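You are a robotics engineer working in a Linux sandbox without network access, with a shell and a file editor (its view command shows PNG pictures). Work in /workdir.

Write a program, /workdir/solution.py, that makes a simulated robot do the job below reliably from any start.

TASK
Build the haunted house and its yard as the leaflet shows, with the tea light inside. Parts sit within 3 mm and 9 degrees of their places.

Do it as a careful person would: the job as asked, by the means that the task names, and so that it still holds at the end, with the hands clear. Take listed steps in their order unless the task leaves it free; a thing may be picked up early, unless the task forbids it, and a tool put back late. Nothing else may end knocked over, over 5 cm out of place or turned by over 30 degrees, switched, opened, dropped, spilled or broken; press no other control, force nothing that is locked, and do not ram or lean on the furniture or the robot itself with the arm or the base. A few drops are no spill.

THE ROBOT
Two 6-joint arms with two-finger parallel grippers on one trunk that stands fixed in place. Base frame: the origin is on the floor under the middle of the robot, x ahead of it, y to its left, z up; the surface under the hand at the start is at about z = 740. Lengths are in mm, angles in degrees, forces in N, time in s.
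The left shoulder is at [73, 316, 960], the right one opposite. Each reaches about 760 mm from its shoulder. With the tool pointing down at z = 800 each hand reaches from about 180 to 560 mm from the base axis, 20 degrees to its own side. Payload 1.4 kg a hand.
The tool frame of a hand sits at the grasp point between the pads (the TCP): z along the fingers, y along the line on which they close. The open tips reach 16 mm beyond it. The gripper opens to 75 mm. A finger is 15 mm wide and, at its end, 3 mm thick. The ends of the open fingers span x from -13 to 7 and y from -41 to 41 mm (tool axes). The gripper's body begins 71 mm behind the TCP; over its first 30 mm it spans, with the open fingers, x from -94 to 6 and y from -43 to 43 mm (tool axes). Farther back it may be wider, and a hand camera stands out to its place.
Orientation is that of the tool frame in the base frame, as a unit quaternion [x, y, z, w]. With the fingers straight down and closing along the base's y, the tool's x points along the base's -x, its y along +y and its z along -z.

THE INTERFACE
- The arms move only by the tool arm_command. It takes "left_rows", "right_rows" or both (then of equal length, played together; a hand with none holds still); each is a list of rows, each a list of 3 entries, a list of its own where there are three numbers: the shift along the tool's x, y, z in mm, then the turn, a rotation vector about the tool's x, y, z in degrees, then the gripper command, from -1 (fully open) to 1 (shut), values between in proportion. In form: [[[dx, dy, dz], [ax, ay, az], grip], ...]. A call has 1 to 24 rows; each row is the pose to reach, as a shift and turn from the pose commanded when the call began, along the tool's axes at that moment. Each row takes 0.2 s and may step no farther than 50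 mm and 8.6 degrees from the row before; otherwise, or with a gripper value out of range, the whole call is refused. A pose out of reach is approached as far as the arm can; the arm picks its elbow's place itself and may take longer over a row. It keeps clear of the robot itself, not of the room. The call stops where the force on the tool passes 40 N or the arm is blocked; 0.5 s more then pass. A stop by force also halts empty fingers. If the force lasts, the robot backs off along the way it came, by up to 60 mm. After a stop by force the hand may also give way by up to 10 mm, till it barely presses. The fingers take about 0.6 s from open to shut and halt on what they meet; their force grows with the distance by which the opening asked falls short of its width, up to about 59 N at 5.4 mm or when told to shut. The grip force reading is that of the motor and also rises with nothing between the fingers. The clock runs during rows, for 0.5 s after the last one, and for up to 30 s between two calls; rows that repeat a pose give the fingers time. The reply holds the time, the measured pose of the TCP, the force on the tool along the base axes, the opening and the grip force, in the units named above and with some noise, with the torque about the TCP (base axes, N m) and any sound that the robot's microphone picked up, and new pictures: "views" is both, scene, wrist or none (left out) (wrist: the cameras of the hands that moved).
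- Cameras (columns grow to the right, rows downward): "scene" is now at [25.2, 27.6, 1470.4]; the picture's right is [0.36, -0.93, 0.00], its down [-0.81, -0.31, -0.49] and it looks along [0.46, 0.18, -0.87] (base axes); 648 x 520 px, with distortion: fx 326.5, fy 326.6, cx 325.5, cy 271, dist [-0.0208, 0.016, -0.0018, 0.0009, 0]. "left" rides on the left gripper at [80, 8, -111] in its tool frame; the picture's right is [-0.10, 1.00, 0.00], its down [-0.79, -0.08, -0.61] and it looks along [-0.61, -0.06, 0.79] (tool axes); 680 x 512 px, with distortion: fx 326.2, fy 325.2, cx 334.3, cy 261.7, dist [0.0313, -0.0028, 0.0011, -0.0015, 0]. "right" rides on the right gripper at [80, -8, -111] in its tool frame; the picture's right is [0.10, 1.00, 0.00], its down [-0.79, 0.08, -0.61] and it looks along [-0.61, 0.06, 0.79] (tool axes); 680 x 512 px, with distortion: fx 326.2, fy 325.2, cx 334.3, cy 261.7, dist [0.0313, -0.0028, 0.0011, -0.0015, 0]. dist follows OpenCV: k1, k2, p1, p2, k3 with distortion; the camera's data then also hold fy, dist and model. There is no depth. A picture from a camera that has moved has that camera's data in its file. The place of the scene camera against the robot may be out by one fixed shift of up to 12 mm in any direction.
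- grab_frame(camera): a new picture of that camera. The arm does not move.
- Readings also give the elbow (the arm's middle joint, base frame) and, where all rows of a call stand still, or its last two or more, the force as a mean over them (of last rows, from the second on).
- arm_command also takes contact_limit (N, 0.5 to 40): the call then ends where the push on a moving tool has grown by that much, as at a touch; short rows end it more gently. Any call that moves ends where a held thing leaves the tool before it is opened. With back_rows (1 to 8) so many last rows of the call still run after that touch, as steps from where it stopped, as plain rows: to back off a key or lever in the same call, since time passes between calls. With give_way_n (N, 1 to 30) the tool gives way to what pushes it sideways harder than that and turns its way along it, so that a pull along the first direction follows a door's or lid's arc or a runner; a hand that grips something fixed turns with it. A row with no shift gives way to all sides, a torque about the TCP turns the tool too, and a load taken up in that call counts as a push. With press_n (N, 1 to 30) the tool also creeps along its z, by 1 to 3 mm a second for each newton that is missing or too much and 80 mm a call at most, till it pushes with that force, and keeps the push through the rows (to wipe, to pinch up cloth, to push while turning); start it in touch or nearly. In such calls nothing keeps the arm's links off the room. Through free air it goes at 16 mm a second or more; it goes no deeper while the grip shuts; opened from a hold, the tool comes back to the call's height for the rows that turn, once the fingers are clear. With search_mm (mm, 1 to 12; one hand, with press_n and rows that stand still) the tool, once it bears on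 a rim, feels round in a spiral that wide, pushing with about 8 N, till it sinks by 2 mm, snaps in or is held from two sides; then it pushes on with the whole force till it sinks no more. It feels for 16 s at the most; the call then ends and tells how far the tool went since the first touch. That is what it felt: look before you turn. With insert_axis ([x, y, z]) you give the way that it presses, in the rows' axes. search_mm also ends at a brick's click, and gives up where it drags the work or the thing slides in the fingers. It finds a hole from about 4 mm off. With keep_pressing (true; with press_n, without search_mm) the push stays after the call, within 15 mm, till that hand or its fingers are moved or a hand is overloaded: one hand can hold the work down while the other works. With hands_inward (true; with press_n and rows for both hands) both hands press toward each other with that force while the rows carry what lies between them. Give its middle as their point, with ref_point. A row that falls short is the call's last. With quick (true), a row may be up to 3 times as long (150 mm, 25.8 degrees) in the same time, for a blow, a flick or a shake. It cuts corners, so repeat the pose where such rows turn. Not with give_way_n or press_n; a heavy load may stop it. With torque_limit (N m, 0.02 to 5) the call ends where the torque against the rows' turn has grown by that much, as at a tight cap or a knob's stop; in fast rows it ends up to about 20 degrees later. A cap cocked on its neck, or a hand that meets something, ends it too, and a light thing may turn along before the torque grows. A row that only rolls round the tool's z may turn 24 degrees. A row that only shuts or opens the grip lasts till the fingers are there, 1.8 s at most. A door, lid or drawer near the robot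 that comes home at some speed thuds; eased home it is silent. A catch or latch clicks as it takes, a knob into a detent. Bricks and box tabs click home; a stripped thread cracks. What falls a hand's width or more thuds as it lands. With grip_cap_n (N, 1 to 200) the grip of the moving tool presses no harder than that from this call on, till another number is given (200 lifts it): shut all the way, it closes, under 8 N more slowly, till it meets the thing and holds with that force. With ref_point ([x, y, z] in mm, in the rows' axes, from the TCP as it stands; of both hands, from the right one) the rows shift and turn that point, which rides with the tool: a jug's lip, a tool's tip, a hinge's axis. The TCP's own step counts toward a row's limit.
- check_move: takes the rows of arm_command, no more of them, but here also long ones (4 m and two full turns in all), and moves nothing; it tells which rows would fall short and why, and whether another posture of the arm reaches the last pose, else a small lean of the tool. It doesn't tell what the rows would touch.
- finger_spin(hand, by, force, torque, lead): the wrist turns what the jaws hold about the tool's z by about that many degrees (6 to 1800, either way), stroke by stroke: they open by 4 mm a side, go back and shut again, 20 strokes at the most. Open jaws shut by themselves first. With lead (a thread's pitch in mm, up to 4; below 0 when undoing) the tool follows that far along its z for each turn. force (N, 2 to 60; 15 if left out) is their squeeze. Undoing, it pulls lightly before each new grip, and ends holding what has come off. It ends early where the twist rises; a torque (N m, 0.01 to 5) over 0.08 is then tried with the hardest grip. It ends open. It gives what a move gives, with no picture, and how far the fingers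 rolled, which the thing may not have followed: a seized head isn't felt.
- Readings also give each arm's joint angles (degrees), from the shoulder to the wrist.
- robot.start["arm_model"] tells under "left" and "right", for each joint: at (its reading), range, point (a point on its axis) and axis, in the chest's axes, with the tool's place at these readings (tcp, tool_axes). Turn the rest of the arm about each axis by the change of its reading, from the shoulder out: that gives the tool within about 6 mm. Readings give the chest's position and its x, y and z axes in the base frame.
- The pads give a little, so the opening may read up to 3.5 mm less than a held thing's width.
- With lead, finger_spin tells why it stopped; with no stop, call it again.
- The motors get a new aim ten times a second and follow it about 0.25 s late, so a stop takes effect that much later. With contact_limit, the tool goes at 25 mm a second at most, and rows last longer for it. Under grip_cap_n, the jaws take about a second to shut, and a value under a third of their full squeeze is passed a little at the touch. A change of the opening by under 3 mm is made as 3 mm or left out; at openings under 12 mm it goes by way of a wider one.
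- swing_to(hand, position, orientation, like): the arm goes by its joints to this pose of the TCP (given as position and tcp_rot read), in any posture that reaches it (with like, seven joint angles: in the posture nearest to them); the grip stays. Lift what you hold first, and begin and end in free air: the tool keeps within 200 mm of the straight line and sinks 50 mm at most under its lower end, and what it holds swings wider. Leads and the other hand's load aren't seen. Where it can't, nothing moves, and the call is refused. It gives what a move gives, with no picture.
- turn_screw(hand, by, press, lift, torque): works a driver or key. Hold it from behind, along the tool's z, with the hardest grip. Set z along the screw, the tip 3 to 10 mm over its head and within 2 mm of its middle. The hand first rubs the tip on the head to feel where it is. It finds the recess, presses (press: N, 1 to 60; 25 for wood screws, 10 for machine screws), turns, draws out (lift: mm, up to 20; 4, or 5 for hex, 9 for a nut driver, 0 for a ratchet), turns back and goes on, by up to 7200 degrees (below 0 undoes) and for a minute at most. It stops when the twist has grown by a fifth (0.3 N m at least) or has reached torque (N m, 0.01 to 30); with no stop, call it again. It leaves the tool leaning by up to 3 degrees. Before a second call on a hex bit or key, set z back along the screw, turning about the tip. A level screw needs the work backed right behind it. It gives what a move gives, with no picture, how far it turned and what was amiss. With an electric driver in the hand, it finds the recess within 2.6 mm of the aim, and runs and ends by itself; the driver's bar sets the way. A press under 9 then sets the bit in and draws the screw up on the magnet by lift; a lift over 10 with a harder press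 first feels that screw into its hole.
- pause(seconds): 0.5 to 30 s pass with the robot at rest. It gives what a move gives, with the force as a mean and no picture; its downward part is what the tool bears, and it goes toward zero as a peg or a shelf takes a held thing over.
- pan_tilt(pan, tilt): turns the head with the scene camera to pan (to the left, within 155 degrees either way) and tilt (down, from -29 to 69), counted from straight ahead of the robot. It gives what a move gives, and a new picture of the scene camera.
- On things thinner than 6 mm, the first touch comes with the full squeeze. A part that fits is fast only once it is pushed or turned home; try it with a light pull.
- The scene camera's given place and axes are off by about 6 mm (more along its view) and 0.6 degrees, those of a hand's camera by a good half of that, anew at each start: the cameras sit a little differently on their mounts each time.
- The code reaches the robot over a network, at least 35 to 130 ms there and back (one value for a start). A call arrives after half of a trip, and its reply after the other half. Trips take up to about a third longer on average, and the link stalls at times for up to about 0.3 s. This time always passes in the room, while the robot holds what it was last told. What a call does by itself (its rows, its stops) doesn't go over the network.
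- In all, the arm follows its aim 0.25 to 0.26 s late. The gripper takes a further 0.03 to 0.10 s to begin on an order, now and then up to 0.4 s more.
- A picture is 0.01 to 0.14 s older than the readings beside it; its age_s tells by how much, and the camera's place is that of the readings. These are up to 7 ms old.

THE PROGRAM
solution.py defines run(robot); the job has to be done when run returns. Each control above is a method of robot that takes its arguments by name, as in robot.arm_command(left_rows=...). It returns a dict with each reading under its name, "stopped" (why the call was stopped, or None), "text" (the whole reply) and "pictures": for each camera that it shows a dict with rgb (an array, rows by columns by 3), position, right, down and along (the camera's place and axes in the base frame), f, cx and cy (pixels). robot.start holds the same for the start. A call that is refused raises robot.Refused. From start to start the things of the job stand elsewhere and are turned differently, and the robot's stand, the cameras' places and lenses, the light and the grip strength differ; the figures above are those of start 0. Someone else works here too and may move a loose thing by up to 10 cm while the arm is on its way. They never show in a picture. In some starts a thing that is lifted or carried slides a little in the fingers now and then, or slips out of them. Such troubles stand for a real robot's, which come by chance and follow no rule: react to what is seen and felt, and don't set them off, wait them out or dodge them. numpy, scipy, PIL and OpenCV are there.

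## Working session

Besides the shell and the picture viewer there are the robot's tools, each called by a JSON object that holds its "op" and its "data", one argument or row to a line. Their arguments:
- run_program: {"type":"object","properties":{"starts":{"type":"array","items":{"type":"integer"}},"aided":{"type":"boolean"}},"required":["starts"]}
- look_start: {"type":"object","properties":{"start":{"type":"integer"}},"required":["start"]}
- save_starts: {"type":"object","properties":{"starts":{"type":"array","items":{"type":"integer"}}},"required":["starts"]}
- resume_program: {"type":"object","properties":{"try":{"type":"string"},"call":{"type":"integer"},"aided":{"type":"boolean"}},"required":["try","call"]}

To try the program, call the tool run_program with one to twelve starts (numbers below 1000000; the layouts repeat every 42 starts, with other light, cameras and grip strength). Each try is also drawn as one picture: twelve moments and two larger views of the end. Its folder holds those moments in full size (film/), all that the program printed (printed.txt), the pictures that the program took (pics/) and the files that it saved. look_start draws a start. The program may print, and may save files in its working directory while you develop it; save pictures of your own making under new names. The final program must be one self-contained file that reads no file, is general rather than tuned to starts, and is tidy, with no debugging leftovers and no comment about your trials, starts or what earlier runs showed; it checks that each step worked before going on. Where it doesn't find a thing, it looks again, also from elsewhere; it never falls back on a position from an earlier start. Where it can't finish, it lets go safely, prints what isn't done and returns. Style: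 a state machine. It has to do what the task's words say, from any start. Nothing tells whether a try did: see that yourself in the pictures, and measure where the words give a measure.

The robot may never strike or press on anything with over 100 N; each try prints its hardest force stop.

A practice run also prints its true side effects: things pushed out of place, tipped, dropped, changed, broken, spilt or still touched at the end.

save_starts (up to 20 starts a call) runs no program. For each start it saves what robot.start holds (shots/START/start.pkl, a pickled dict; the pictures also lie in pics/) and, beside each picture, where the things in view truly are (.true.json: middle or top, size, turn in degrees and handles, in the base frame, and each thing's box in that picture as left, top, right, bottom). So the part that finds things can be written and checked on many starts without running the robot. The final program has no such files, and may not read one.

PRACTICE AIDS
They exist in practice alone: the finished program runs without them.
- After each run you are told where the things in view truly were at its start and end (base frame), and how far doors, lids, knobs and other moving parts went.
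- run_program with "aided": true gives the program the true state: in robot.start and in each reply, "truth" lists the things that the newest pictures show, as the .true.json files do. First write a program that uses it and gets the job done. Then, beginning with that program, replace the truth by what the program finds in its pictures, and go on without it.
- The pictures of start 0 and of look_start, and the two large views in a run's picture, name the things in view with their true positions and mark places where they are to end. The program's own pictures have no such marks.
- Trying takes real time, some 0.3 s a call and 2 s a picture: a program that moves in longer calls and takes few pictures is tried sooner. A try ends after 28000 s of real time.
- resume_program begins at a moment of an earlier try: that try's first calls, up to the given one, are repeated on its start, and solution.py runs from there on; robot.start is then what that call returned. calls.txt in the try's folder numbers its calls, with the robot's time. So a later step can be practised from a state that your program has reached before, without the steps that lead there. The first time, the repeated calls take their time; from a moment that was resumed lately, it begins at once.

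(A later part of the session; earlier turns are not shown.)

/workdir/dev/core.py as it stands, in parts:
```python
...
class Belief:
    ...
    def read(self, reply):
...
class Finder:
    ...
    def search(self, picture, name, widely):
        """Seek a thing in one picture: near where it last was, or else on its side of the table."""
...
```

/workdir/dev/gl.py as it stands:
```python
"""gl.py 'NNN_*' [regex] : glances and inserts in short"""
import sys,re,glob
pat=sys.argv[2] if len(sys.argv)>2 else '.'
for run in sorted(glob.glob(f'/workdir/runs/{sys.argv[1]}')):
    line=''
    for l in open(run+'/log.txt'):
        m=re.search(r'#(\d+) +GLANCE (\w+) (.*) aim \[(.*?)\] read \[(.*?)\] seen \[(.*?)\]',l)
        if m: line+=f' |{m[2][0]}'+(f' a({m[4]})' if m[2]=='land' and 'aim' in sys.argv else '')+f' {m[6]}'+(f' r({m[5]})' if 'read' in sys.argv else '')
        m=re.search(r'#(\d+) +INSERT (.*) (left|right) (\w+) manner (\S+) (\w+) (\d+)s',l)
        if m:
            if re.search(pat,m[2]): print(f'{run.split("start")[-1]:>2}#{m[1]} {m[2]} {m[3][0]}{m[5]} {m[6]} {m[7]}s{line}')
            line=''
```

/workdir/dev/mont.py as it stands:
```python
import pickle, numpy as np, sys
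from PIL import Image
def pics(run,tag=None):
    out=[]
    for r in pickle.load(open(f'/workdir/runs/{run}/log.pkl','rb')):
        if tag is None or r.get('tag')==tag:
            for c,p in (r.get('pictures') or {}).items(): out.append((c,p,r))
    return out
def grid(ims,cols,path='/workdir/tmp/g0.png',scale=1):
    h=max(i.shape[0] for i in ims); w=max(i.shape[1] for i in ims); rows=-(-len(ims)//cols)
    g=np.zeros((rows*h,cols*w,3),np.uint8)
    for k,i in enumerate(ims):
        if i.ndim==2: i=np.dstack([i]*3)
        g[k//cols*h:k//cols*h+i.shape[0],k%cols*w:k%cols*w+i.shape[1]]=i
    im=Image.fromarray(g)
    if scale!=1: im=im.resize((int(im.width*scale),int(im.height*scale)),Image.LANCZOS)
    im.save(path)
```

```bash
cd /workdir/dev; python3 gl.py '022_*' 'forked|ghost|grave|fence|tall|pumpkin' | awk '/FAIL/{print; p=1; next} p{print; p=0}' | cut -c1-200
```

```text
126#558 ghost l1 FAIL 31s |l 9.0 1.3 3.9 |l 4.8 -1.8 4.4 |l 6.2 0.8 3.9 |l 4.7 -3.0 4.1
126#590 ghost l1 FAIL 32s |l 4.6 1.4 3.9 |l 2.8 -0.2 2.4 |l 4.5 -3.6 4.3 |l 4.9 1.2 3.4
126#622 ghost l1 FAIL 33s |l 5.1 -0.4 4.0 |l 4.7 0.4 3.6 |l 5.0 -2.8 3.5 |l 5.2 0.6 3.0
126#657 ghost l-1 FAIL 29s |l 7.9 -4.8 3.3 |l 5.4 -4.0 3.6 |l 4.1 -4.9 2.3 |l 4.1 -3.4 2.2
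126#689 ghost l-1 FAIL 29s |l 5.1 -3.9 3.8 |l 4.6 -3.4 2.8 |l 4.0 -3.9 3.7 |l 4.4 -3.1 2.8
126#721 ghost l-1 FAIL 29s |l 4.5 -2.7 3.0 |l 4.1 -3.8 3.0 |l 5.8 -3.8 3.6 |l 4.9 -3.9 3.0
129#397 forked tree l-1 OK 10s |l 0.1 -1.3 1.1 |p 0.7 -0.2 -7.5
131#371 forked tree l1 FAIL 23s |l -1.7 -3.0 -0.0 |l 0.2 -2.9 -0.2 |p -0.2 -0.1 -5.0 |p -0.2 0.0 -4.9 |p -0.3 0.0 -4.7
131#390 forked tree l1 FAIL 18s |l 0.6 -2.0 -0.2 |p -0.2 0.1 -4.8 |p -0.3 0.1 -4.7 |p -0.2 0.1 -4.6
131#409 forked tree l1 FAIL 18s |l -0.1 -2.7 0.1 |p -0.2 0.0 -4.6 |p -0.1 0.1 -4.8 |p -0.0 0.1 -4.7
131#431 forked tree l1 FAIL 18s |l 0.4 -3.0 0.3 |p -0.2 -0.0 -4.4 |p -0.2 0.1 -4.5 |p -0.1 0.1 -4.4
131#450 forked tree l1 FAIL 19s |l -0.1 -2.5 0.0 |p -0.2 -0.1 -4.4 |p -0.2 -0.0 -4.4 |p -0.3 -0.1 -4.5
131#469 forked tree l1 FAIL 18s |l 0.8 -3.3 0.2 |p -0.2 -0.0 -4.4 |p -0.2 -0.0 -4.4 |p -0.1 -0.0 -4.3
131#491 forked tree l-1 OK 16s |l 3.1 -1.5 -0.4 |l -0.6 -1.7 -0.4 |p -0.1 0.0 -7.3
131#554 tall tree l0 FAIL 50s
131#584 tall tree l0 FAIL 60s
131#604 tall tree l0 OK 15s |p 0.4 -0.3 -57.4
136#487 left gravestone r-1 FAIL 14s |l 0.8 -3.3 -0.1 |h 0.4 -2.0 0.1 |h -0.3 -2.3 0.1
136#504 left gravestone r-1 FAIL 16s |l -1.3 -1.9 -0.7 |h -1.0 -0.3 -0.3 |h -1.6 -0.4 -0.2
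136#518 left gravestone r-1 OK 12s |l -0.3 -2.8 -0.4 |p 0.3 0.0 -7.3
136#659 left fence r-1 FAIL 14s |l -0.5 -2.2 -0.3 |h -1.0 -0.1 -0.3 |h 0.1 -1.6 -0.0
136#672 left fence r-1 OK 11s |l -0.7 -0.8 -0.9 |p 0.3 -0.0 -7.6
139#658 ghost l-1 FAIL 16s |l 1.0 -0.9 -0.5 |h 0.9 -1.1 -0.0 |h 1.4 -1.4 0.1
139#674 ghost l-1 FAIL 15s |l 0.9 -0.8 -0.7 |h 1.2 -0.8 -0.5 |h 1.4 -1.8 0.2
139#690 ghost l-1 FAIL 15s |l -0.4 -1.8 -0.5 |h -0.2 -2.0 0.1 |h 1.0 -3.9 0.2
140#504 forked tree l-1 FAIL 17s |l -0.8 -2.6 4.0 |l -0.7 -2.5 3.9 |l 0.6 -2.8 3.9 |l 0.7 -2.7 4.0
140#531 forked tree l-1 FAIL 20s |l -0.7 -0.6 3.4 |l 1.1 -1.2 3.4 |l 0.8 -1.1 3.6 |l -0.2 -1.2 3.6
140#559 forked tree l-1 FAIL 21s |l -0.6 -0.4 3.1 |l 0.3 -1.9 3.4 |l -0.4 -1.9 3.3 |l -0.1 -1.9 3.4
140#591 forked tree l-1 FAIL 20s |l -1.0 -1.1 3.1 |l -2.6 -1.1 5.0 |l 1.2 -2.3 3.2 |l 1.6 -2.3 3.1
140#620 forked tree l-1 FAIL 22s |l -0.4 -1.2 2.7 |l -0.4 -1.1 2.7 |l -0.4 -1.7 2.8 |l -0.3 -1.8 2.8
140#647 forked tree l-1 FAIL 20s |l -2.0 -0.9 5.5 |l 1.6 -2.3 2.6 |l 0.8 -2.0 2.5 |l -0.3 -1.3 2.1
150#666 forked tree l1 OK 11s |l 0.5 -3.0 0.2 |p -0.3 0.0 -7.3
151#482 left gravestone r1 FAIL 13s |l -0.0 -2.6 -0.6 |h -0.3 -0.4 -0.7 |h -0.3 -0.6 -0.6
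151#494 left gravestone r1 OK 10s |l -1.3 -2.1 -1.0 |p 0.2 0.7 -8.4
151#567 ghost r-1 FAIL 15s |l -0.4 -1.5 -0.1 |h -0.4 -0.9 -0.6 |h -0.3 -1.0 -0.4
151#586 ghost r-1 FAIL 19s |l -2.4 -1.1 -0.4 |l 0.0 -2.4 0.0 |h 0.1 -1.3 -0.5 |h 0.1 -1.6 -0.5
151#598 ghost r-1 OK 10s |l -0.6 -1.2 -0.7 |p 0.2 0.4 -8.4
153#342 forked tree l-1 FAIL 10s |l -1.7 -3.3 -5.9 |p -2.8 3.0 -15.1
153#355 forked tree l-1 FAIL 10s |l -0.9 -2.2 -2.5 |p -2.6 6.4 -10.6
153#377 forked tree l-1 OK 21s |l -1.8 -0.9 -0.5 |l 0.9 -1.8 -0.2 |h 1.0 -0.2 -2.3 |p -2.5 -0.3 -7.5
153#569 ghost l-1 FAIL 13s |l -0.8 -1.3 -0.7 |h -0.6 -0.8 0.1 |h -0.1 -1.3 0.2
153#583 ghost l-1 OK 12s |l -0.7 -0.5 -0.8 |p -0.2 0.1 -7.7
159#259 forked tree l-1 FAIL 10s |l -2.1 -2.5 -5.0 |p -3.2 6.4 -10.3
159#275 forked tree l-1 FAIL 13s |l -1.8 -2.0 -7.1 |p -3.2 6.3 -10.0
159#288 forked tree l-1 FAIL 10s |l 0.3 -2.0 -3.7 |p -3.5 4.9 -10.4
159#305 forked tree l-1 FAIL 10s |l -0.2 -2.3 -3.3 |p -1.2 7.3 -10.6
159#321 forked tree l-1 FAIL 10s |l -0.2 -1.8 -3.3 |p -2.3 6.0 -10.7
159#335 forked tree l-1 FAIL 11s |l -0.5 -1.3 -3.4 |p -1.5 6.4 -10.8
159#356 forked tree l-1 FAIL 12s |l -1.3 -2.6 -0.3 |h -0.7 -0.1 -0.4 |h -0.5 -0.2 -0.4
159#368 forked tree l-1 FAIL 10s |l -0.6 -2.0 -4.0 |p -2.1 6.1 -10.2
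159#381 forked tree l-1 FAIL 9s |l 0.2 -1.9 -4.3 |p -3.7 5.6 -7.9
159#397 forked tree l-1 FAIL 10s |l -0.2 -1.3 -3.0 |p -2.0 4.9 -10.5
159#416 forked tree l-1 FAIL 14s |l -1.1 -0.9 0.5 |h -1.3 -1.3 1.2 |h -0.1 -1.7 1.3
159#435 forked tree l-1 FAIL 19s |l -0.1 -1.7 -3.0 |p -2.6 9.1 -4.3 |p -2.5 8.7 -4.6 |p -4.3 5.2 -4.0
159#451 forked tree l-1 FAIL 10s |l 1.3 -2.4 -3.1 |p -2.5 17.1 -12.5
159#467 forked tree l-1 FAIL 14s |l -1.0 -1.8 -5.7 |p 0.2 5.1 -11.1
159#480 forked tree l-1 FAIL 11s |l -0.0 -2.3 -3.7 |p -0.7 6.3 -10.8
159#496 forked tree l-1 FAIL 10s |l -0.4 -1.0 -3.9 |p -1.1 6.1 -10.9
159#510 forked tree l-1 FAIL 11s |l -0.4 -1.4 -5.5 |p -1.9 17.2 -12.3
159#523 forked tree l-1 FAIL 10s |l 0.2 -2.6 -3.7 |p -2.5 5.3 -10.5
159#542 forked tree l-1 FAIL 10s |l 0.5 -1.5 -3.9 |p -0.0 9.3 -10.8
159#555 forked tree l-1 FAIL 11s |l 0.6 -2.3 -3.9 |p 0.5 7.4 -10.8
159#569 forked tree l-1 FAIL 11s |l 0.1 -1.8 -4.4 |p 0.1 9.1 -10.8
159#587 forked tree l-1 FAIL 12s |l -0.4 -0.0 -4.4 |p -0.2 8.7 -10.8
159#600 forked tree l-1 FAIL 10s |l 0.7 -1.5 -3.6 |p 1.3 7.7 -10.9
159#622 forked tree l-1 FAIL 16s |l -2.5 -0.2 2.8 |l -0.4 -2.1 3.3 |l 3.3 -3.8 -5.5 |l -2.8 -1.5 2.9
164#330 forked tree l-1 OK 11s |l 0.8 -0.6 -0.8 |p 0.2 -0.3 -8.0
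164#564 right fence r1 FAIL 27s |l 1.4 -3.3 1.3 |l 0.8 -2.1 0.8 |h -0.3 -0.4 -3.3 |p -0.3 -0.2 -5.9 |p -0.2 -0.3 -5.9 |p -0.3 -0.2 -6.0
164#580 right fence r1 OK 10s |l 1.1 -3.8 0.3 |p 0.2 -0.0 -7.2
```

```bash
cd /workdir/dev; cat show.py; ./lg 022_start159 236 262 -f -m | cut -c1-150 | head -90
```

```text
"""show.py RUN_DIR_PREFIX n[:x,y,w] ... : the program's pictures with the fitted edges"""
import sys,cv2,glob,pickle,re,numpy as np
from mont import grid
run=sorted(glob.glob(f'/workdir/runs/{sys.argv[1]}'))[-1]
calls=[l.split() for l in open(run+'/calls.txt')]
pics=sorted(glob.glob(run+'/pics/*.png'))
ims=[]
for a in sys.argv[2:]:
    if '=' in a: continue
    n,*crop=a.split(':'); n=int(n)
    try: cam,marks=pickle.load(open(f'{run}/fit_{n:04d}.pkl','rb'))
    except FileNotFoundError: marks=[]
    f=[p for p in pics if not p.split('/')[-1].startswith('000')][[int(c[0]) for c in calls if c[-1] in('grab_frame','pan_tilt')].index(n)]
    im=cv2.imread(f)[...,::-1]
    if crop and crop[0]=='a' or (crop and crop[0][0].isalpha()):
        P=np.concatenate([m[0] for m in marks if crop[0]=='a' or crop[0] in m[2]]); c=(P.min(0)+P.max(0))/2; w=int(max(np.ptp(P[:,0]),np.ptp(P[:,1])*4/3)*1.3+70); x,y=int(c[0]-w/2),int(c[1]-w*3/8)
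    elif crop: x,y,w=map(int,crop[0].split(','))
    else: x,y,w=0,0,680
    k=720/w; im=cv2.warpAffine(im,np.array([[k,0,-x*k+(k-1)/2],[0,k,-y*k+(k-1)/2]]),(720,540),flags=cv2.INTER_CUBIC)
    if 'plain=1' not in sys.argv:
      for px,ok,label in marks:
        for u,v in ((px-(x,y))*k+(k-1)/2).round().astype(int):
            if 0<=u<719 and 0<=v<539: im[v:v+2-(k<1.5),u:u+2-(k<1.5)]=(0,255,0) if ok else (255,0,0)
    cv2.putText(im,str(n),(5,20),0,0.7,(255,255,0),2); ims.append(im)
grid(ims,2 if 1<len(ims)<5 else min(3,len(ims)),scale=1 if len(ims)<5 else 0.72)
521#236 l slide<withdrawx8 w 13.4
521#236 CHECK bat cpu 351
521#237 r base: ok sh 0.80 am 663 su 0 d [0.1 0.0 0.0 0.0 -0.0 -0.0]
521#237 r bat: ok sh 0.95 am 88 su 1 d [-0.4 1.4 -0.8 1.1 0.1 -0.8]
521#237 offset bat [1.3 1.4]
521#237 r bat: ok sh 0.93 am 87 su 1 d [-0.2 0.0 -0.2 0.2 -0.0 -0.1]
521#237 PLAN forked tree cpu 351
521#237 hop forked tree left grasp 14 cost 5.6 to stop base [22.0 -58.0]
521#237 PICK forked tree cpu 352
525#238 l travel<gox10 w 21.4
525#239 l left rack: ok sh 0.93 am 474 su 5 d [0.5 -0.5 0.6 -0.1 -0.1 -0.2]
525#239 l forked tree: ok sh 0.81 am 94 su 0 d [0.1 0.0 0.1 -0.1 0.0 -0.0]
528#240 l slide<take_holdx9 w 21.4
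528#241 l left rack: ok sh 0.87 am 357 su 6 d [-0.3 -0.3 0.5 0.0 0.1 -0.1]
528#241 l forked tree: ok sh 0.69 am 112 su 1 d [-0.4 -0.1 -0.1 0.0 -0.0 0.1]
529#242 l jaws<take_holdx2 w 3.4
531#243 l slide<draw_outx5 w 3.4
531#243 drawn forked tree True shortfall 1.0
531#243 CARRY forked tree cpu 353
535#244 r travel<parkx15 w 13.2
542#246 l travel<gox26 w 3.4
542#246 FIT forked tree cpu 354
542#247 l base: ok sh 0.77 am 473 su 6 d [-0.3 1.2 0.6 -0.0 -0.2 0.4]
542#247 l forked tree: ok sh 0.83 am 78 su 9 d [4.4 -0.1 -10.7 0.3 0.4 0.2]
553#249 r travel<post_watcherx28 w 13.2
553#250 r base: ok sh 0.80 am 537 su 3 d [-0.2 -1.5 -1.5 -0.2 -0.0 -0.1]
553#250 r forked tree: ok sh 0.70 am 52 su 4 d [-4.0 0.1 11.3 -0.0 -1.3 -0.1]
553#251 l base: ok sh 0.77 am 480 su 2 d [0.1 -0.1 -0.1 -0.1 0.0 0.1]
553#251 l forked tree: ok sh 0.86 am 77 su 5 d [3.7 -0.1 -11.5 0.0 1.4 -0.1]
555#252 l slide<hoverx2 w 3.2 state [-0.4 1.4 11.1 15.8 0.2 -0.1] edge [-0.4 -1.5 2.8]
556#253 l slide<landx4 w 3.2 state [-1.1 1.8 3.7 16.0 0.3 0.0] edge [-1.1 -1.9 -4.6]
556#255 r base: ok sh 0.82 am 495 su 0 d [0.0 -0.2 -0.0 0.0 -0.0 -0.1]
556#255 l base: ok sh 0.74 am 418 su 1 d [1.0 -0.3 0.0 -0.1 -0.0 0.1]
556#255 r forked tree: NO sh 0.40 am 26 su 11 d [0.5 -0.8 0.5 -1.2 1.2 -0.2]
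556#255 l forked tree: ok sh 0.77 am 61 su 0 d [-0.1 -0.0 -0.3 0.1 0.2 0.0]
556#255 GLANCE land forked tree aim [0.0 -2.2] read [-0.9 -2.1 -4.6] seen [-2.1 -2.5 -5.0] state [-2.1 2.4 3.3 16.2 0.6 0.1]
561#256 l follow<hookx13 w 3.2 state [-2.4 -12.6 -1.9 1.3 0.5 0.1] edge [-2.4 12.6 -9.7]
562#257 l follow<press_homex4 w 3.2 state [-1.7 -6.9 -2.2 -0.8 0.3 0.2] edge [-1.7 6.9 -9.9]
562#259 r base: ok sh 0.81 am 505 su 0 d [-0.1 -0.1 -0.0 0.0 -0.0 -0.0]
562#259 l base: ok sh 0.87 am 436 su 2 d [1.8 -0.3 -0.2 -0.1 -0.2 0.0]
562#259 r forked tree: NO sh 0.32 am 21 su 14 d [0.5 0.0 0.2 -0.1 1.7 0.1]
562#259 l forked tree: ok sh 0.87 am 61 su 1 d [0.3 -0.0 -0.4 0.1 0.0 0.2]
562#259 GLANCE press_home forked tree aim [0.0 -2.2] read [-1.6 6.7 -9.9] seen [-3.2 6.4 -10.3] state [-3.2 -6.4 -2.6 -0.6 0.5 0.5]
562#259 INSERT forked tree left slot manner -1 FAIL 10s
564#260 l slide<back_outx2 w 3.2 state [0.0 -3.0 -2.1 -0.3 0.3 -0.2] edge [0.0 3.0 -9.8]
566#261 l slide<draw_outx5 w 3.2 state [-0.4 -3.7 18.6 -0.3 0.1 -0.1] edge [-0.4 3.7 10.9]
566#261 drawn forked tree True shortfall 1.1
568#262 l slide<back_outx7 w 3.2 state [-1.4 2.9 21.3 15.5 -0.3 0.3] edge [-1.4 -3.0 13.1]
```

```bash
cd /workdir/dev; python3 show.py 022_start159 241:forked 247:forked 250:forked 251:forked
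```

```text
(no output)
```

View /workdir/tmp/g0.png

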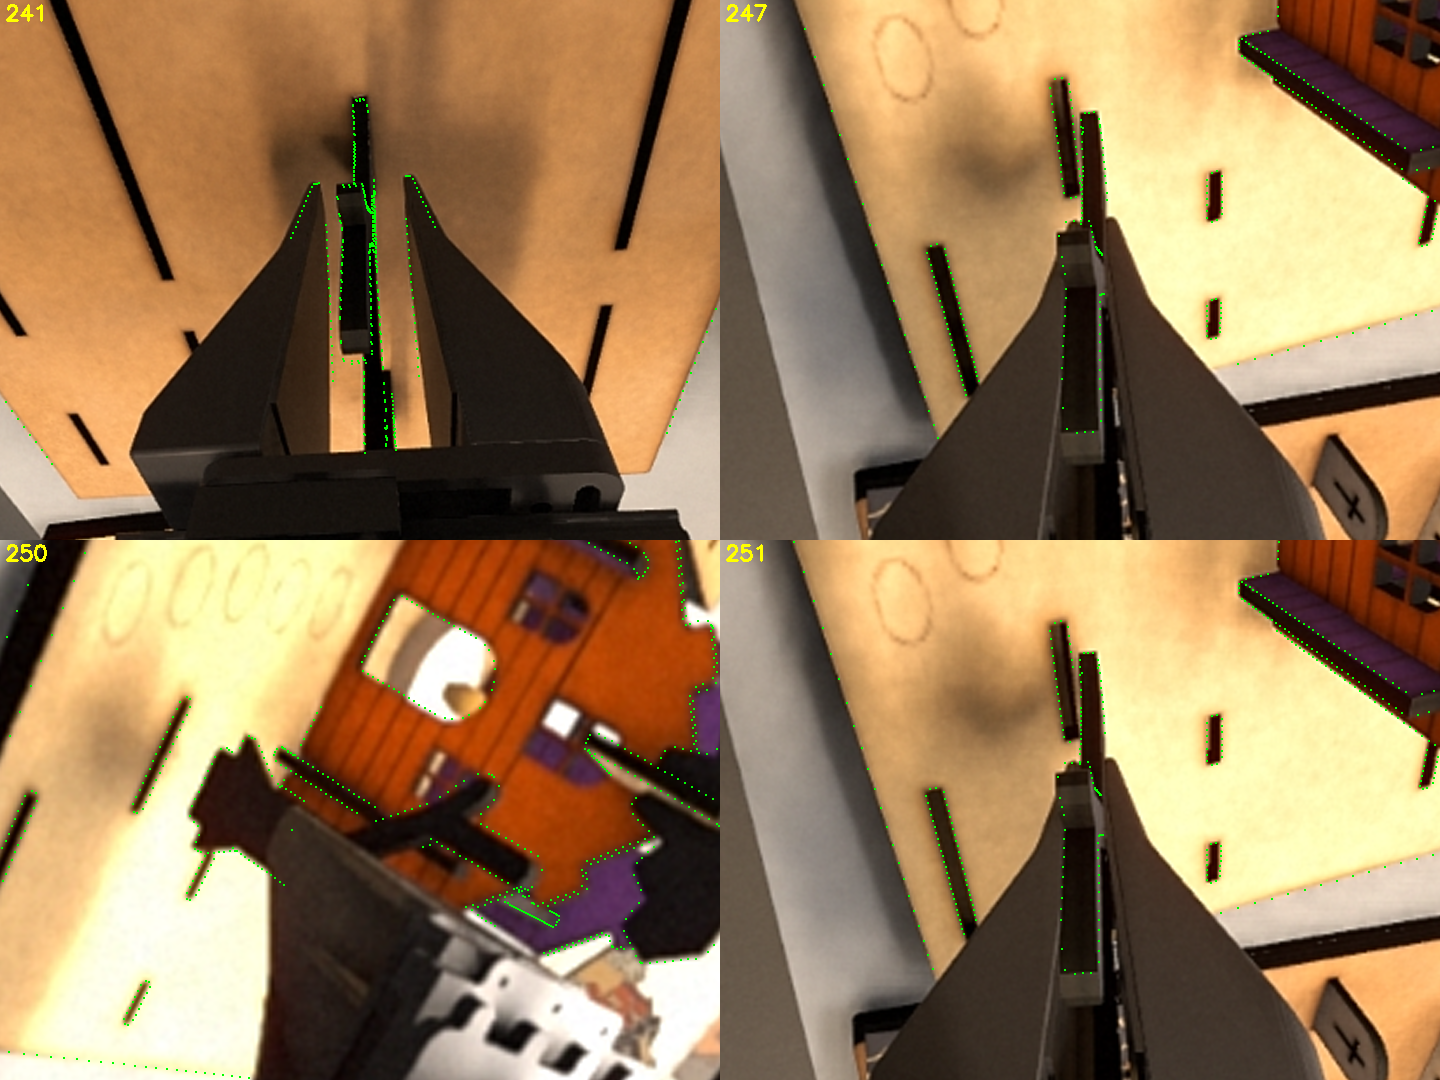

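```bash
cd /workdir/dev; ./lg 022_start126 440 545 | grep -v -E 'CARRY|PLAN|PICK|drawn' | cut -c1-170 | head -70
```

```text
748#442 CHECK pumpkin cpu 153
748#443 offset pumpkin [1.5 1.6]
748#443 hop pumpkin left grasp 14 cost 0.0 to place
760#448 l fingers: NO sh 0.45 am 43 su 0 d [0.0 0.0 -0.0 -0.0 -0.0 0.0]
766#452 FIT pumpkin cpu 156
777#462 GLANCE land pumpkin aim [0.0 -2.2] read [-0.6 -1.4 -0.4] seen [-1.2 -1.1 -1.7] state [-1.2 1.0 6.5 16.2 0.3 -0.4]
782#465 GLANCE hook pumpkin aim [0.0 -2.2] read [0.1 0.5 -0.0] seen [-0.7 0.6 -1.5] state [-0.7 -0.6 6.4 3.8 0.2 -0.8]
788#469 GLANCE press_home pumpkin aim [0.0 -2.2] read [1.1 -0.3 -7.3] seen [-0.3 0.3 -8.7] state [-0.3 -0.3 -1.0 0.6 -0.1 -0.3]
788#469 INSERT pumpkin left slot manner -1 OK 17s
794#472 CHECK pumpkin cpu 162
794#473 offset pumpkin [1.0 0.6]
794#473 hop ghost right grasp 17 cost 5.6 to stop base [70.0 -96.0]
815#483 FIT ghost cpu 165
823#491 GLANCE land ghost aim [0.0 -2.2] read [0.7 -0.9 -0.3] seen [0.7 -1.0 -0.2] state [0.7 0.9 8.0 15.9 -0.1 -0.2]
828#495 GLANCE press_home ghost aim [0.0 -2.2] read [0.0 0.3 -7.7] seen [-0.3 0.3 -7.1] state [-0.3 -0.3 0.6 0.5 -0.3 -0.2]
828#495 INSERT ghost right slot manner -1 OK 10s
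834#498 CHECK ghost cpu 169
834#499 offset ghost [0.5 0.5]
834#499 hop ghost left grasp 16 cost 0.5 to place
865#514 FIT ghost cpu 172
870#516 r base: NO sh 0.04 am 54 su 1 d [0.9 0.1 -0.4 -0.0 -0.1 -0.2]
870#517 l base: NO sh 0.03 am 17 su 0 d [-0.1 -0.2 -0.2 -0.0 0.0 -0.1]
875#519 r base: NO sh 0.03 am 39 su 0 d [0.1 0.6 0.1 0.0 0.0 -0.1]
875#520 l base: NO sh 0.03 am 19 su 3 d [0.1 1.9 0.3 0.1 -0.0 -0.3]
880#522 r base: NO sh 0.03 am 35 su 0 d [-0.3 0.5 0.5 0.1 0.1 -0.1]
880#523 l base: NO sh 0.02 am 14 su 2 d [0.1 1.4 0.1 0.1 0.0 -0.2]
880#523 PRINT fit: the base is not where it was
880#523 RECOVER ghost cpu 182
880#523 SURVEY ghost cpu 182
890#526 s left rack: NO sh 0.19 am 28 su 0 d [-0.0 -0.1 -0.0 -0.0 -0.0 0.0]
898#527 FIT ghost cpu 186
912#537 GLANCE land ghost aim [0.0 -2.2] read [9.3 1.3 4.0] seen [9.0 1.3 3.9] state [9.0 1.3 12.1 -15.0 -1.3 0.1]
919#544 GLANCE land ghost aim [-2.9 -3.4] read [4.5 -0.4 3.6] seen [4.8 -1.8 4.4] state [4.8 -1.8 12.8 -17.9 -1.5 -0.5]
```

View /workdir/runs/022_start126/film.png

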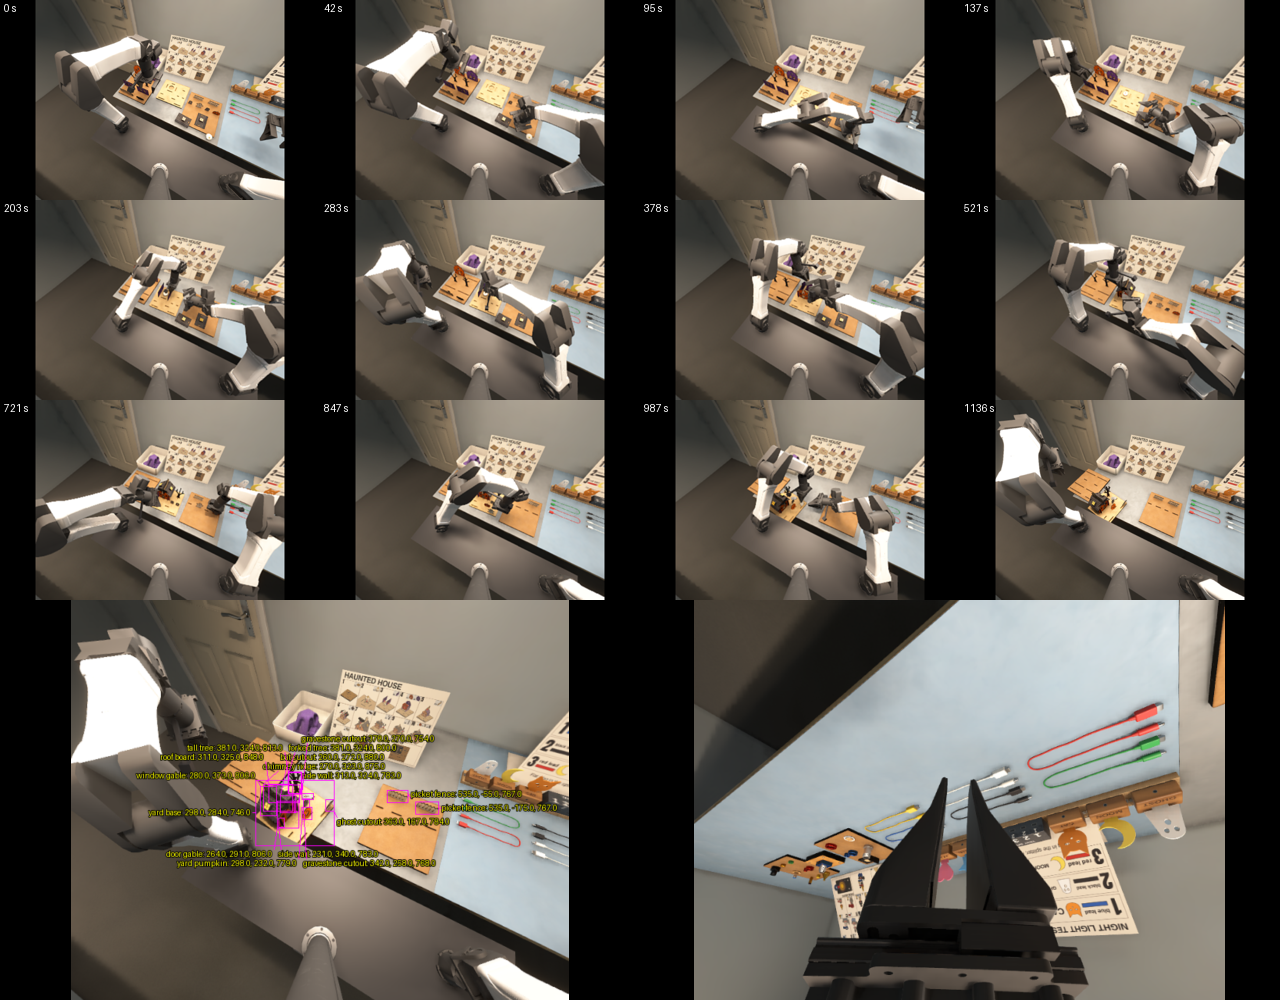

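```bash
cd /workdir/dev; ./lg 022_start126 499 516 -m -f -F -l | cut -c1-150; python3 - <<'E'
import pickle,numpy as np
np.set_printoptions(precision=0,suppress=True)
L=pickle.load(open('/workdir/runs/022_start126/calls.pkl','rb'))
for n,k,kw,r in L:
    if 499<=n<=514 and k=='arm_command': print(n,r['left_position'],r['left_joint angles'],r['stopped'],[v for q,v in r.items() if 'sound' in q])
E
```

```text
834#499 l base: ok sh 0.85 am 558 su 1 d [0.1 -0.5 -0.0 -0.0 -0.0 0.0]
834#499 l ghost: ok sh 0.89 am 82 su 0 d [-0.2 0.7 -0.0 0.4 -0.2 0.4]
834#499 offset ghost [0.5 0.5]
834#499 l ghost: ok sh 0.90 am 83 su 1 d [-0.3 0.3 -0.0 -0.1 -0.0 0.1]
834#499 PLAN ghost cpu 170
834#499 hop ghost left grasp 16 cost 0.5 to place
834#499 PICK ghost cpu 170
838#500 r travel<parkx15 lag [-1.8 -1.7 0.2] w 13.1 F [1.7 1.0 1.7]
840#501 l travel<gox19 lag [0.0 0.0 0.0] w 21.2 F [-3.0 0.5 -0.5]
842#502 r travel<parkx8 lag [-0.0 0.1 -0.0] w 13.1 F [1.6 -1.3 0.3]
847#503 l travel<gox21 lag [-5.3 -0.2 -6.6] w 21.2 F [-1.6 3.4 0.0]
847#504 l base: ok sh 0.77 am 620 su 2 d [-0.5 0.8 0.5 0.1 0.0 -0.1]
847#504 l ghost: ok sh 0.86 am 86 su 2 d [-0.6 -0.2 -0.1 0.0 0.0 -0.0]
849#505 l slide<take_holdx8 lag [-9.3 1.6 -7.1] w 21.2 F [-0.3 -0.5 1.8]
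849#506 l base: ok sh 0.76 am 528 su 1 d [0.7 0.3 -0.0 0.0 -0.0 0.0]
849#506 l ghost: ok sh 0.86 am 107 su 5 d [-0.8 -0.1 -0.3 -0.0 0.0 0.1]
851#507 l slide<settlex2 lag [-8.4 1.1 -4.5] w 21.2 F [2.6 -2.3 0.7]
852#508 l slide<settlex2 lag [-8.2 0.4 -4.4] w 21.2 F [2.3 -1.6 1.6]
853#509 l slide<settlex2 lag [-9.7 0.8 -8.1] w 21.2 F [4.1 -4.6 -0.5]
854#510 l slide<settlex2 lag [-8.8 -0.1 -6.9] w 21.2 F [2.3 -2.3 -0.8]
855#511 l jaws<take_holdx2 lag [-6.1 -0.5 -6.8] w 3.0 F [0.4 0.2 0.4]
856#512 l slide<draw_outx5 lag [1.2 -1.2 6.5] w 3.0 F [-1.4 0.4 -5.2]
856#512 drawn ghost True shortfall 3.8
856#512 CARRY ghost cpu 171
865#514 l travel<gox34 lag [-11.1 -1.1 -10.9] w 3.0 F [-2.0 0.3 1.2]
865#514 FIT ghost cpu 172
870#515 r travel<post_watcherx20 lag [-1.9 -1.3 -1.7] w 13.1 F [-1.7 -3.3 2.2]
870#516 r base: NO sh 0.04 am 54 su 1 d [0.9 0.1 -0.4 -0.0 -0.1 -0.2]
870#516 r ghost: ok sh 0.95 am 73 su 3 d [0.6 1.5 -0.3 0.0 0.5 0.1]
500 [183.5, 192.4, 905.1] [-3.9, -57.2, 0.0, 163.2, 43.8, 54.1, 31.1] None []
501 [181.3, 197.1, 916.0] [1.1, -45.8, 0.0, 154.3, 49.1, 58.4, 21.1] None []
502 [182.0, 197.0, 916.3] [1.1, -45.8, 0.0, 154.3, 48.9, 58.4, 21.1] None []
503 [336.0, 104.1, 866.4] [44.2, 36.8, 0.0, 86.0, 69.9, 97.2, -44.7] None []
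505 [339.5, 109.4, 807.1] [43.5, 42.1, 0.0, 91.7, 58.8, 97.9, -46.1] None []
507 [340.0, 108.7, 808.4] [43.4, 42.1, 0.0, 91.5, 59.0, 97.7, -45.9] None []
508 [339.6, 109.1, 808.3] [43.5, 41.7, 0.0, 92.1, 58.5, 97.9, -45.7] None []
509 [339.1, 109.7, 807.5] [43.4, 41.9, 0.0, 92.0, 58.6, 97.7, -45.8] None []
510 [338.7, 110.7, 807.1] [43.4, 41.9, 0.0, 92.2, 58.5, 97.9, -45.8] None []
511 [336.0, 111.1, 807.0] [43.3, 41.9, 0.0, 92.2, 59.1, 97.2, -45.7] None []
512 [336.5, 111.7, 824.4] [43.2, 40.8, 0.0, 90.1, 63.1, 97.2, -45.7] None []
513 [336.3, 226.1, 865.0] [3.1, 8.5, 0.0, 123.9, 41.9, 82.4, 57.6] None []
514 [359.7, 249.6, 821.6] [-5.1, 11.0, 0.0, 136.2, 21.7, 78.3, 85.2] None []
```

```bash
cd /workdir/dev; cat > dr.py <<'E'
import glob,re,sys
rows=[]
for f in sorted(glob.glob('/workdir/runs/'+sys.argv[1]+'/log.txt')):
    L=open(f).read().split('\n'); st=f.split('start')[-1].split('/')[0]; state=''; hop=''
    for i,l in enumerate(L):
        m=re.search(r'#\d+ ([A-Z]+) ',l)
        if m: state=m[1]
        m=re.search(r'hop (.*)',l)
        if m: hop=m[1]
        m=re.search(r'#(\d+) +drawn (.*) (True|False) shortfall (\S+)',l)
        if m:
            P=[x for x in L[max(0,i-8):i] if ' rows ' in x]
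            F=[re.search(r'F \[(.*?)\]',x)[1] for x in P[-2:]]
            rows.append((float(m[4]),st,m[1],state,m[2],m[3],sum('draw_out' in x for x in P),F,hop[len(m[2]):][:22]))
import numpy as np
print(len(rows),np.percentile([r[0] for r in rows if r[3]=='PICK'],[5,25,50,75,90,95,99]))
for r in sorted(rows,reverse=True):
    if r[0]>2.6 or r[6]>1: print(*r)
E
python3 dr.py '022_*' | cut -c1-150
```

```text
287 [-1.1  -0.2   0.6   1.2   2.2   2.65  3.83]
4.2 140 231 PICK door gable True 4 ['-12.5 -2.3 -0.8', '-5.0 -1.2 -1.3']  left grasp 38 cost 4.
4.1 126 159 PICK door gable True 1 ['-0.2 0.3 -0.4', '1.7 0.0 -0.8']  left grasp 18 cost 2.
3.8 126 512 PICK ghost True 1 ['0.4 0.2 0.4', '-1.4 0.4 -5.2']  left grasp 16 cost 0.
3.6 140 382 FIT right roof board True 1 ['-0.8 0.9 -2.1']  right grasp 9 cost 0.
3.6 129 215 PICK door gable True 1 ['-3.6 -0.3 0.0', '-2.2 -0.1 -2.5']  left grasp 48 cost 1.
3.5 139 318 FIT right roof board True 1 ['3.1 1.1 -1.1']  right grasp 10 cost 0
3.4 140 399 FIT right roof board True 1 ['4.1 1.7 -4.4']  right grasp 9 cost 0.
3.4 137 149 PICK window gable True 7 ['-13.3 0.5 -0.6', '-5.7 -0.4 -0.6']  left grasp 40 cost 3.
3.2 139 260 FIT left roof board True 1 ['2.9 0.1 -1.1']  left grasp 7 cost 0.9
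3.2 136 365 FIT right roof board True 1 ['-0.3 0.4 -1.5']  right grasp 29 cost 0
3.2 136 216 PICK left roof board True 1 ['-0.1 0.4 0.5', '-1.1 1.0 -2.1']  left grasp 1 cost 1.7
3.2 129 570 PICK ghost True 1 ['-2.9 2.5 0.3', '-0.5 0.4 -0.8']  left grasp 32 cost 2.
3.2 126 45 PICK tea light True 1 ['-0.2 0.9 -0.7', '0.7 1.0 -0.7']  left grasp 18 cost 4.
2.9 140 505 FIT forked tree True 1 ['-0.1 0.0 -1.6']  left grasp 70 cost 5.
2.9 136 348 FIT right roof board True 1 ['2.9 1.8 -1.5']  right grasp 29 cost 0
2.9 136 323 FIT right roof board True 1 ['2.1 1.6 -0.8']  right grasp 29 cost 0
2.9 136 163 PICK door gable True 1 ['2.8 -0.3 0.7', '10.8 0.2 -0.8']  left grasp 48 cost 2.
2.7 131 227 PICK left roof board True 1 ['-0.5 -0.1 -0.9', '-0.1 1.2 -1.8']  left grasp 21 cost 14
2.6 140 189 PICK window gable True 4 ['5.5 -0.1 -0.3', '-12.2 0.2 -1.6']  left grasp 6 cost 10.
```

```bash
cd /workdir/dev; ./lg 022_start140 283 345 -m -f | grep -v -E 'travel|fingers|rack' | cut -c1-130 | head -60; ./lg 022_start140 440 500 -m -g 'jaws|hop|PRINT' | cut -c1-130
```

```text
581#283 l jaws<take_holdx2 w 0.0
581#283 RECOVER left roof board cpu 200
582#284 l relax<let_gox2 w 0.0
583#285 l jaws<let_gox2 w 34.0
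585#286 l slide<withdrawx7 w 34.0
585#286 CALIBRATE left roof board cpu 201
585#286 PLAN left roof board cpu 201
585#286 hop left roof board left grasp 18 cost 4.4 to place
585#286 PICK left roof board cpu 201
591#289 l base: ok sh 0.58 am 550 su 2 d [0.3 0.8 0.5 0.1 -0.1 0.1]
591#289 l left roof board: NO sh 0.03 am 9 su 0 d [0.0 0.1 0.0 0.0 0.0 0.0]
594#290 l slide<take_holdx6 w 40.9
594#291 l base: ok sh 0.54 am 377 su 2 d [0.4 -0.3 -0.2 -0.1 -0.0 -0.1]
594#291 l left roof board: NO sh 0.14 am 34 su 1 d [-0.2 0.3 -0.3 0.0 0.0 -0.0]
596#292 l jaws<take_holdx2 w 0.0
596#292 RECOVER left roof board cpu 202
597#293 l relax<let_gox2 w 0.0
598#294 l jaws<let_gox2 w 34.0
601#295 l slide<withdrawx7 w 34.0
601#295 CALIBRATE left roof board cpu 203
601#295 PLAN left roof board cpu 203
601#295 hop left roof board left grasp 18 cost 6.4 to place
601#295 PICK left roof board cpu 203
602#297 l base: ok sh 0.60 am 586 su 1 d [0.3 0.2 0.4 0.0 -0.0 0.0]
602#297 l left roof board: NO sh 0.04 am 11 su 0 d [0.0 0.1 -0.1 0.0 -0.0 0.0]
605#298 l slide<take_holdx6 w 40.9
605#299 l base: ok sh 0.53 am 354 su 1 d [0.2 -0.4 -0.3 -0.1 0.0 -0.1]
605#299 l left roof board: NO sh 0.14 am 35 su 0 d [-0.1 0.2 -0.2 0.0 0.0 0.0]
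607#300 l slide<settlex2 w 40.9
608#301 l jaws<take_holdx2 w 0.0
608#301 RECOVER left roof board cpu 205
609#302 l relax<let_gox2 w 0.0
610#303 l jaws<let_gox2 w 34.0
613#304 l slide<withdrawx7 w 34.0
613#304 CALIBRATE left roof board cpu 205
613#304 PLAN left roof board cpu 205
613#304 hop left roof board left grasp 18 cost 8.4 to place
613#304 PICK left roof board cpu 206
615#306 l base: ok sh 0.59 am 567 su 1 d [0.0 0.3 0.4 0.0 -0.0 0.1]
615#306 l left roof board: NO sh 0.06 am 16 su 1 d [0.1 -0.3 0.0 -0.1 -0.0 -0.0]
617#307 l slide<take_holdx6 w 40.9
617#308 l base: ok sh 0.51 am 337 su 1 d [0.3 -0.5 -0.3 -0.1 0.0 -0.1]
617#308 l left roof board: NO sh 0.14 am 35 su 2 d [0.0 0.0 -0.5 0.0 -0.0 -0.0]
619#309 l slide<settlex2 w 40.9
620#310 l slide<settlex2 w 40.9
621#311 l slide<settlex2 w 40.9
623#312 l jaws<take_holdx2 w 0.0
623#312 RECOVER left roof board cpu 208
624#313 l relax<let_gox2 w 0.0
625#314 l jaws<let_gox2 w 34.0
627#315 l slide<withdrawx7 w 34.0
627#315 CALIBRATE left roof board cpu 208
627#315 PLAN left roof board cpu 208
627#315 hop left roof board right grasp 28 cost 8.1 to stop base [0.0 -62.0]
627#315 PICK left roof board cpu 208
636#318 r base: NO sh 0.46 am 496 su 19 d [0.1 2.6 0.9 0.2 0.1 -0.2]
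636#318 PRINT pick: the base is not where it was
636#318 RECOVER left roof board cpu 210
636#318 SURVEY left roof board cpu 210
646#322 s base: ok sh 0.64 am 344 su 1 d [-4.0 5.6 -0.2 0.0 -0.0 0.1]
838#446 l jaws<take_hold rows 2 lag [1.3 0.3 0.2] w 0.0 F [-2.2 -0.3 0.4]
838#446 PRINT pick: the forked tree is not between the fingers
840#448 l jaws<let_go rows 2 lag [1.6 0.3 1.1] w 13.9 F [0.2 -0.6 0.0]
844#449 hop forked tree left grasp 40 cost 5.5 to stop base [70.0 -96.0]
854#458 l jaws<take_hold rows 2 lag [2.0 0.2 1.8] w 0.0 F [-0.4 0.1 -0.4]
854#458 PRINT pick: the forked tree is not between the fingers
857#460 l jaws<let_go rows 2 lag [0.8 0.1 0.6] w 13.9 F [0.7 0.7 0.0]
860#461 hop forked tree left grasp 8 cost 5.5 to stop base [70.0 -96.0]
871#469 l jaws<take_hold rows 2 lag [1.1 0.4 -1.3] w 0.0 F [-0.3 -0.2 0.4]
871#469 PRINT pick: the forked tree is not between the fingers
873#471 l jaws<let_go rows 2 lag [0.7 -0.1 0.6] w 13.9 F [0.3 0.3 -0.4]
876#472 hop forked tree left grasp 70 cost 5.7 to stop base [70.0 -96.0]
885#478 l jaws<take_hold rows 2 lag [1.4 -0.7 -1.2] w 2.7 F [0.2 1.1 0.6]
```

```bash
cd /workdir/dev; ./lg 022_start140 40 125 -a | grep -v -E 'fingers|drawn|CARRY' | cut -c1-130 | awk '!(/ at /&&s[$3 $4 $5 $6]++)' | head -50;  python3 show.py 022_start140 289 291 441 445
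```

```text
143#51 at base [589.5 -44.0 751.8] yaw -89.5 tilt 0.0
143#51 at left rack [501.3 243.7 752.0] yaw -79.0 tilt 0.0
143#51 at right rack [478.3 -317.6 752.0] yaw -91.6 tilt 0.0
143#51 at left roof board [370.1 -198.8 754.5] yaw 154.5 tilt 0.5
143#51 at right roof board [355.0 -347.0 754.4] yaw 80.1 tilt 0.6
143#51 at tea light [347.0 -436.0 753.4] yaw 0.5 tilt 0.6
143#51 CALIBRATE tea light cpu 72
174#57 at base [589.4 -44.2 751.7] yaw -89.5 tilt 0.0
174#57 at left rack [501.3 243.5 752.0] yaw -79.0 tilt 0.0
174#57 at right rack [478.5 -316.8 752.0] yaw -91.6 tilt 0.0
174#57 at left roof board [374.3 -196.3 753.8] yaw 153.3 tilt 0.6
174#57 at right roof board [356.2 -344.1 753.7] yaw 79.2 tilt 0.4
174#57 at tea light [346.9 -433.5 752.7] yaw 0.5 tilt 1.7
174#57 ARRANGE tea light cpu 99
174#57 hop left roof board right grasp 36 cost 7.0 to stop base [-55.0 -62.0]
174#57 PICK tea light cpu 128
218#64 FIT tea light cpu 129
229#71 GLANCE press_home left roof board aim [0.0 -0.0] read [0.0 2.1 0.3] seen [0.1 2.1 0.4] state [0.1 2.1 0.4 0.4 0.1 -0.1]
229#71 INSERT left roof board right flat manner 0 OK 5s
234#74 CHECK tea light cpu 133
234#75 offset left roof board [1.2 0.2]
234#75 ARRANGE tea light cpu 134
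257#88 at base [473.7 -43.0 752.0] yaw -78.7 tilt 0.0
257#88 at left rack [501.0 243.1 752.0] yaw -78.9 tilt 0.0
257#88 at right rack [478.5 -316.9 752.1] yaw -91.8 tilt 0.1
257#88 at left roof board [402.3 -3.2 752.1] yaw -168.9 tilt 0.1
257#88 at right roof board [356.1 -344.0 753.3] yaw 79.1 tilt 0.3
257#88 at tea light [346.7 -433.3 752.5] yaw 0.5 tilt 1.7
257#88 CALIBRATE tea light cpu 137
257#88 ARRANGE tea light cpu 137
257#88 PLAN tea light cpu 140
257#88 hop tea light right grasp 33 cost 3.5 to place
257#88 PICK tea light cpu 141
284#98 FIT tea light cpu 143
297#108 GLANCE land tea light aim [0.0 -2.2] read [1.4 -1.2 -2.1] seen [0.7 0.6 -3.0] state [0.7 -0.8 8.0 9.1 -0.4 0.0]
303#112 GLANCE press_home tea light aim [0.0 -2.2] read [0.2 0.2 -8.8] seen [-0.5 1.2 -8.3] state [-0.6 -1.2 -0.2 0.5 0.1 0.4]
303#112 INSERT tea light right recess manner -1 OK 13s
309#115 CHECK tea light cpu 149
309#116 offset tea light [0.8 0.2]
309#116 PLAN left wall cpu 149
309#116 hop left wall left grasp 10 cost 0.2 to place
309#116 PICK left wall cpu 149Traceback (most recent call last):
  File "/workdir/dev/show.py", line 13, in <module>
    f=[p for p in pics if not p.split('/')[-1].startswith('000')][[int(c[0]) for c in calls if c[-1] in('grab_frame','pan_tilt')].index(n)]
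                                                                  ~~~~~~~~~~~~~~~~~~~~~~~~~~~~~~~~~~~~~~~~~~~~~~~~~~~~~~~~~~~~~~~~~~~~~^^^
ValueError: 445 is not in list
```

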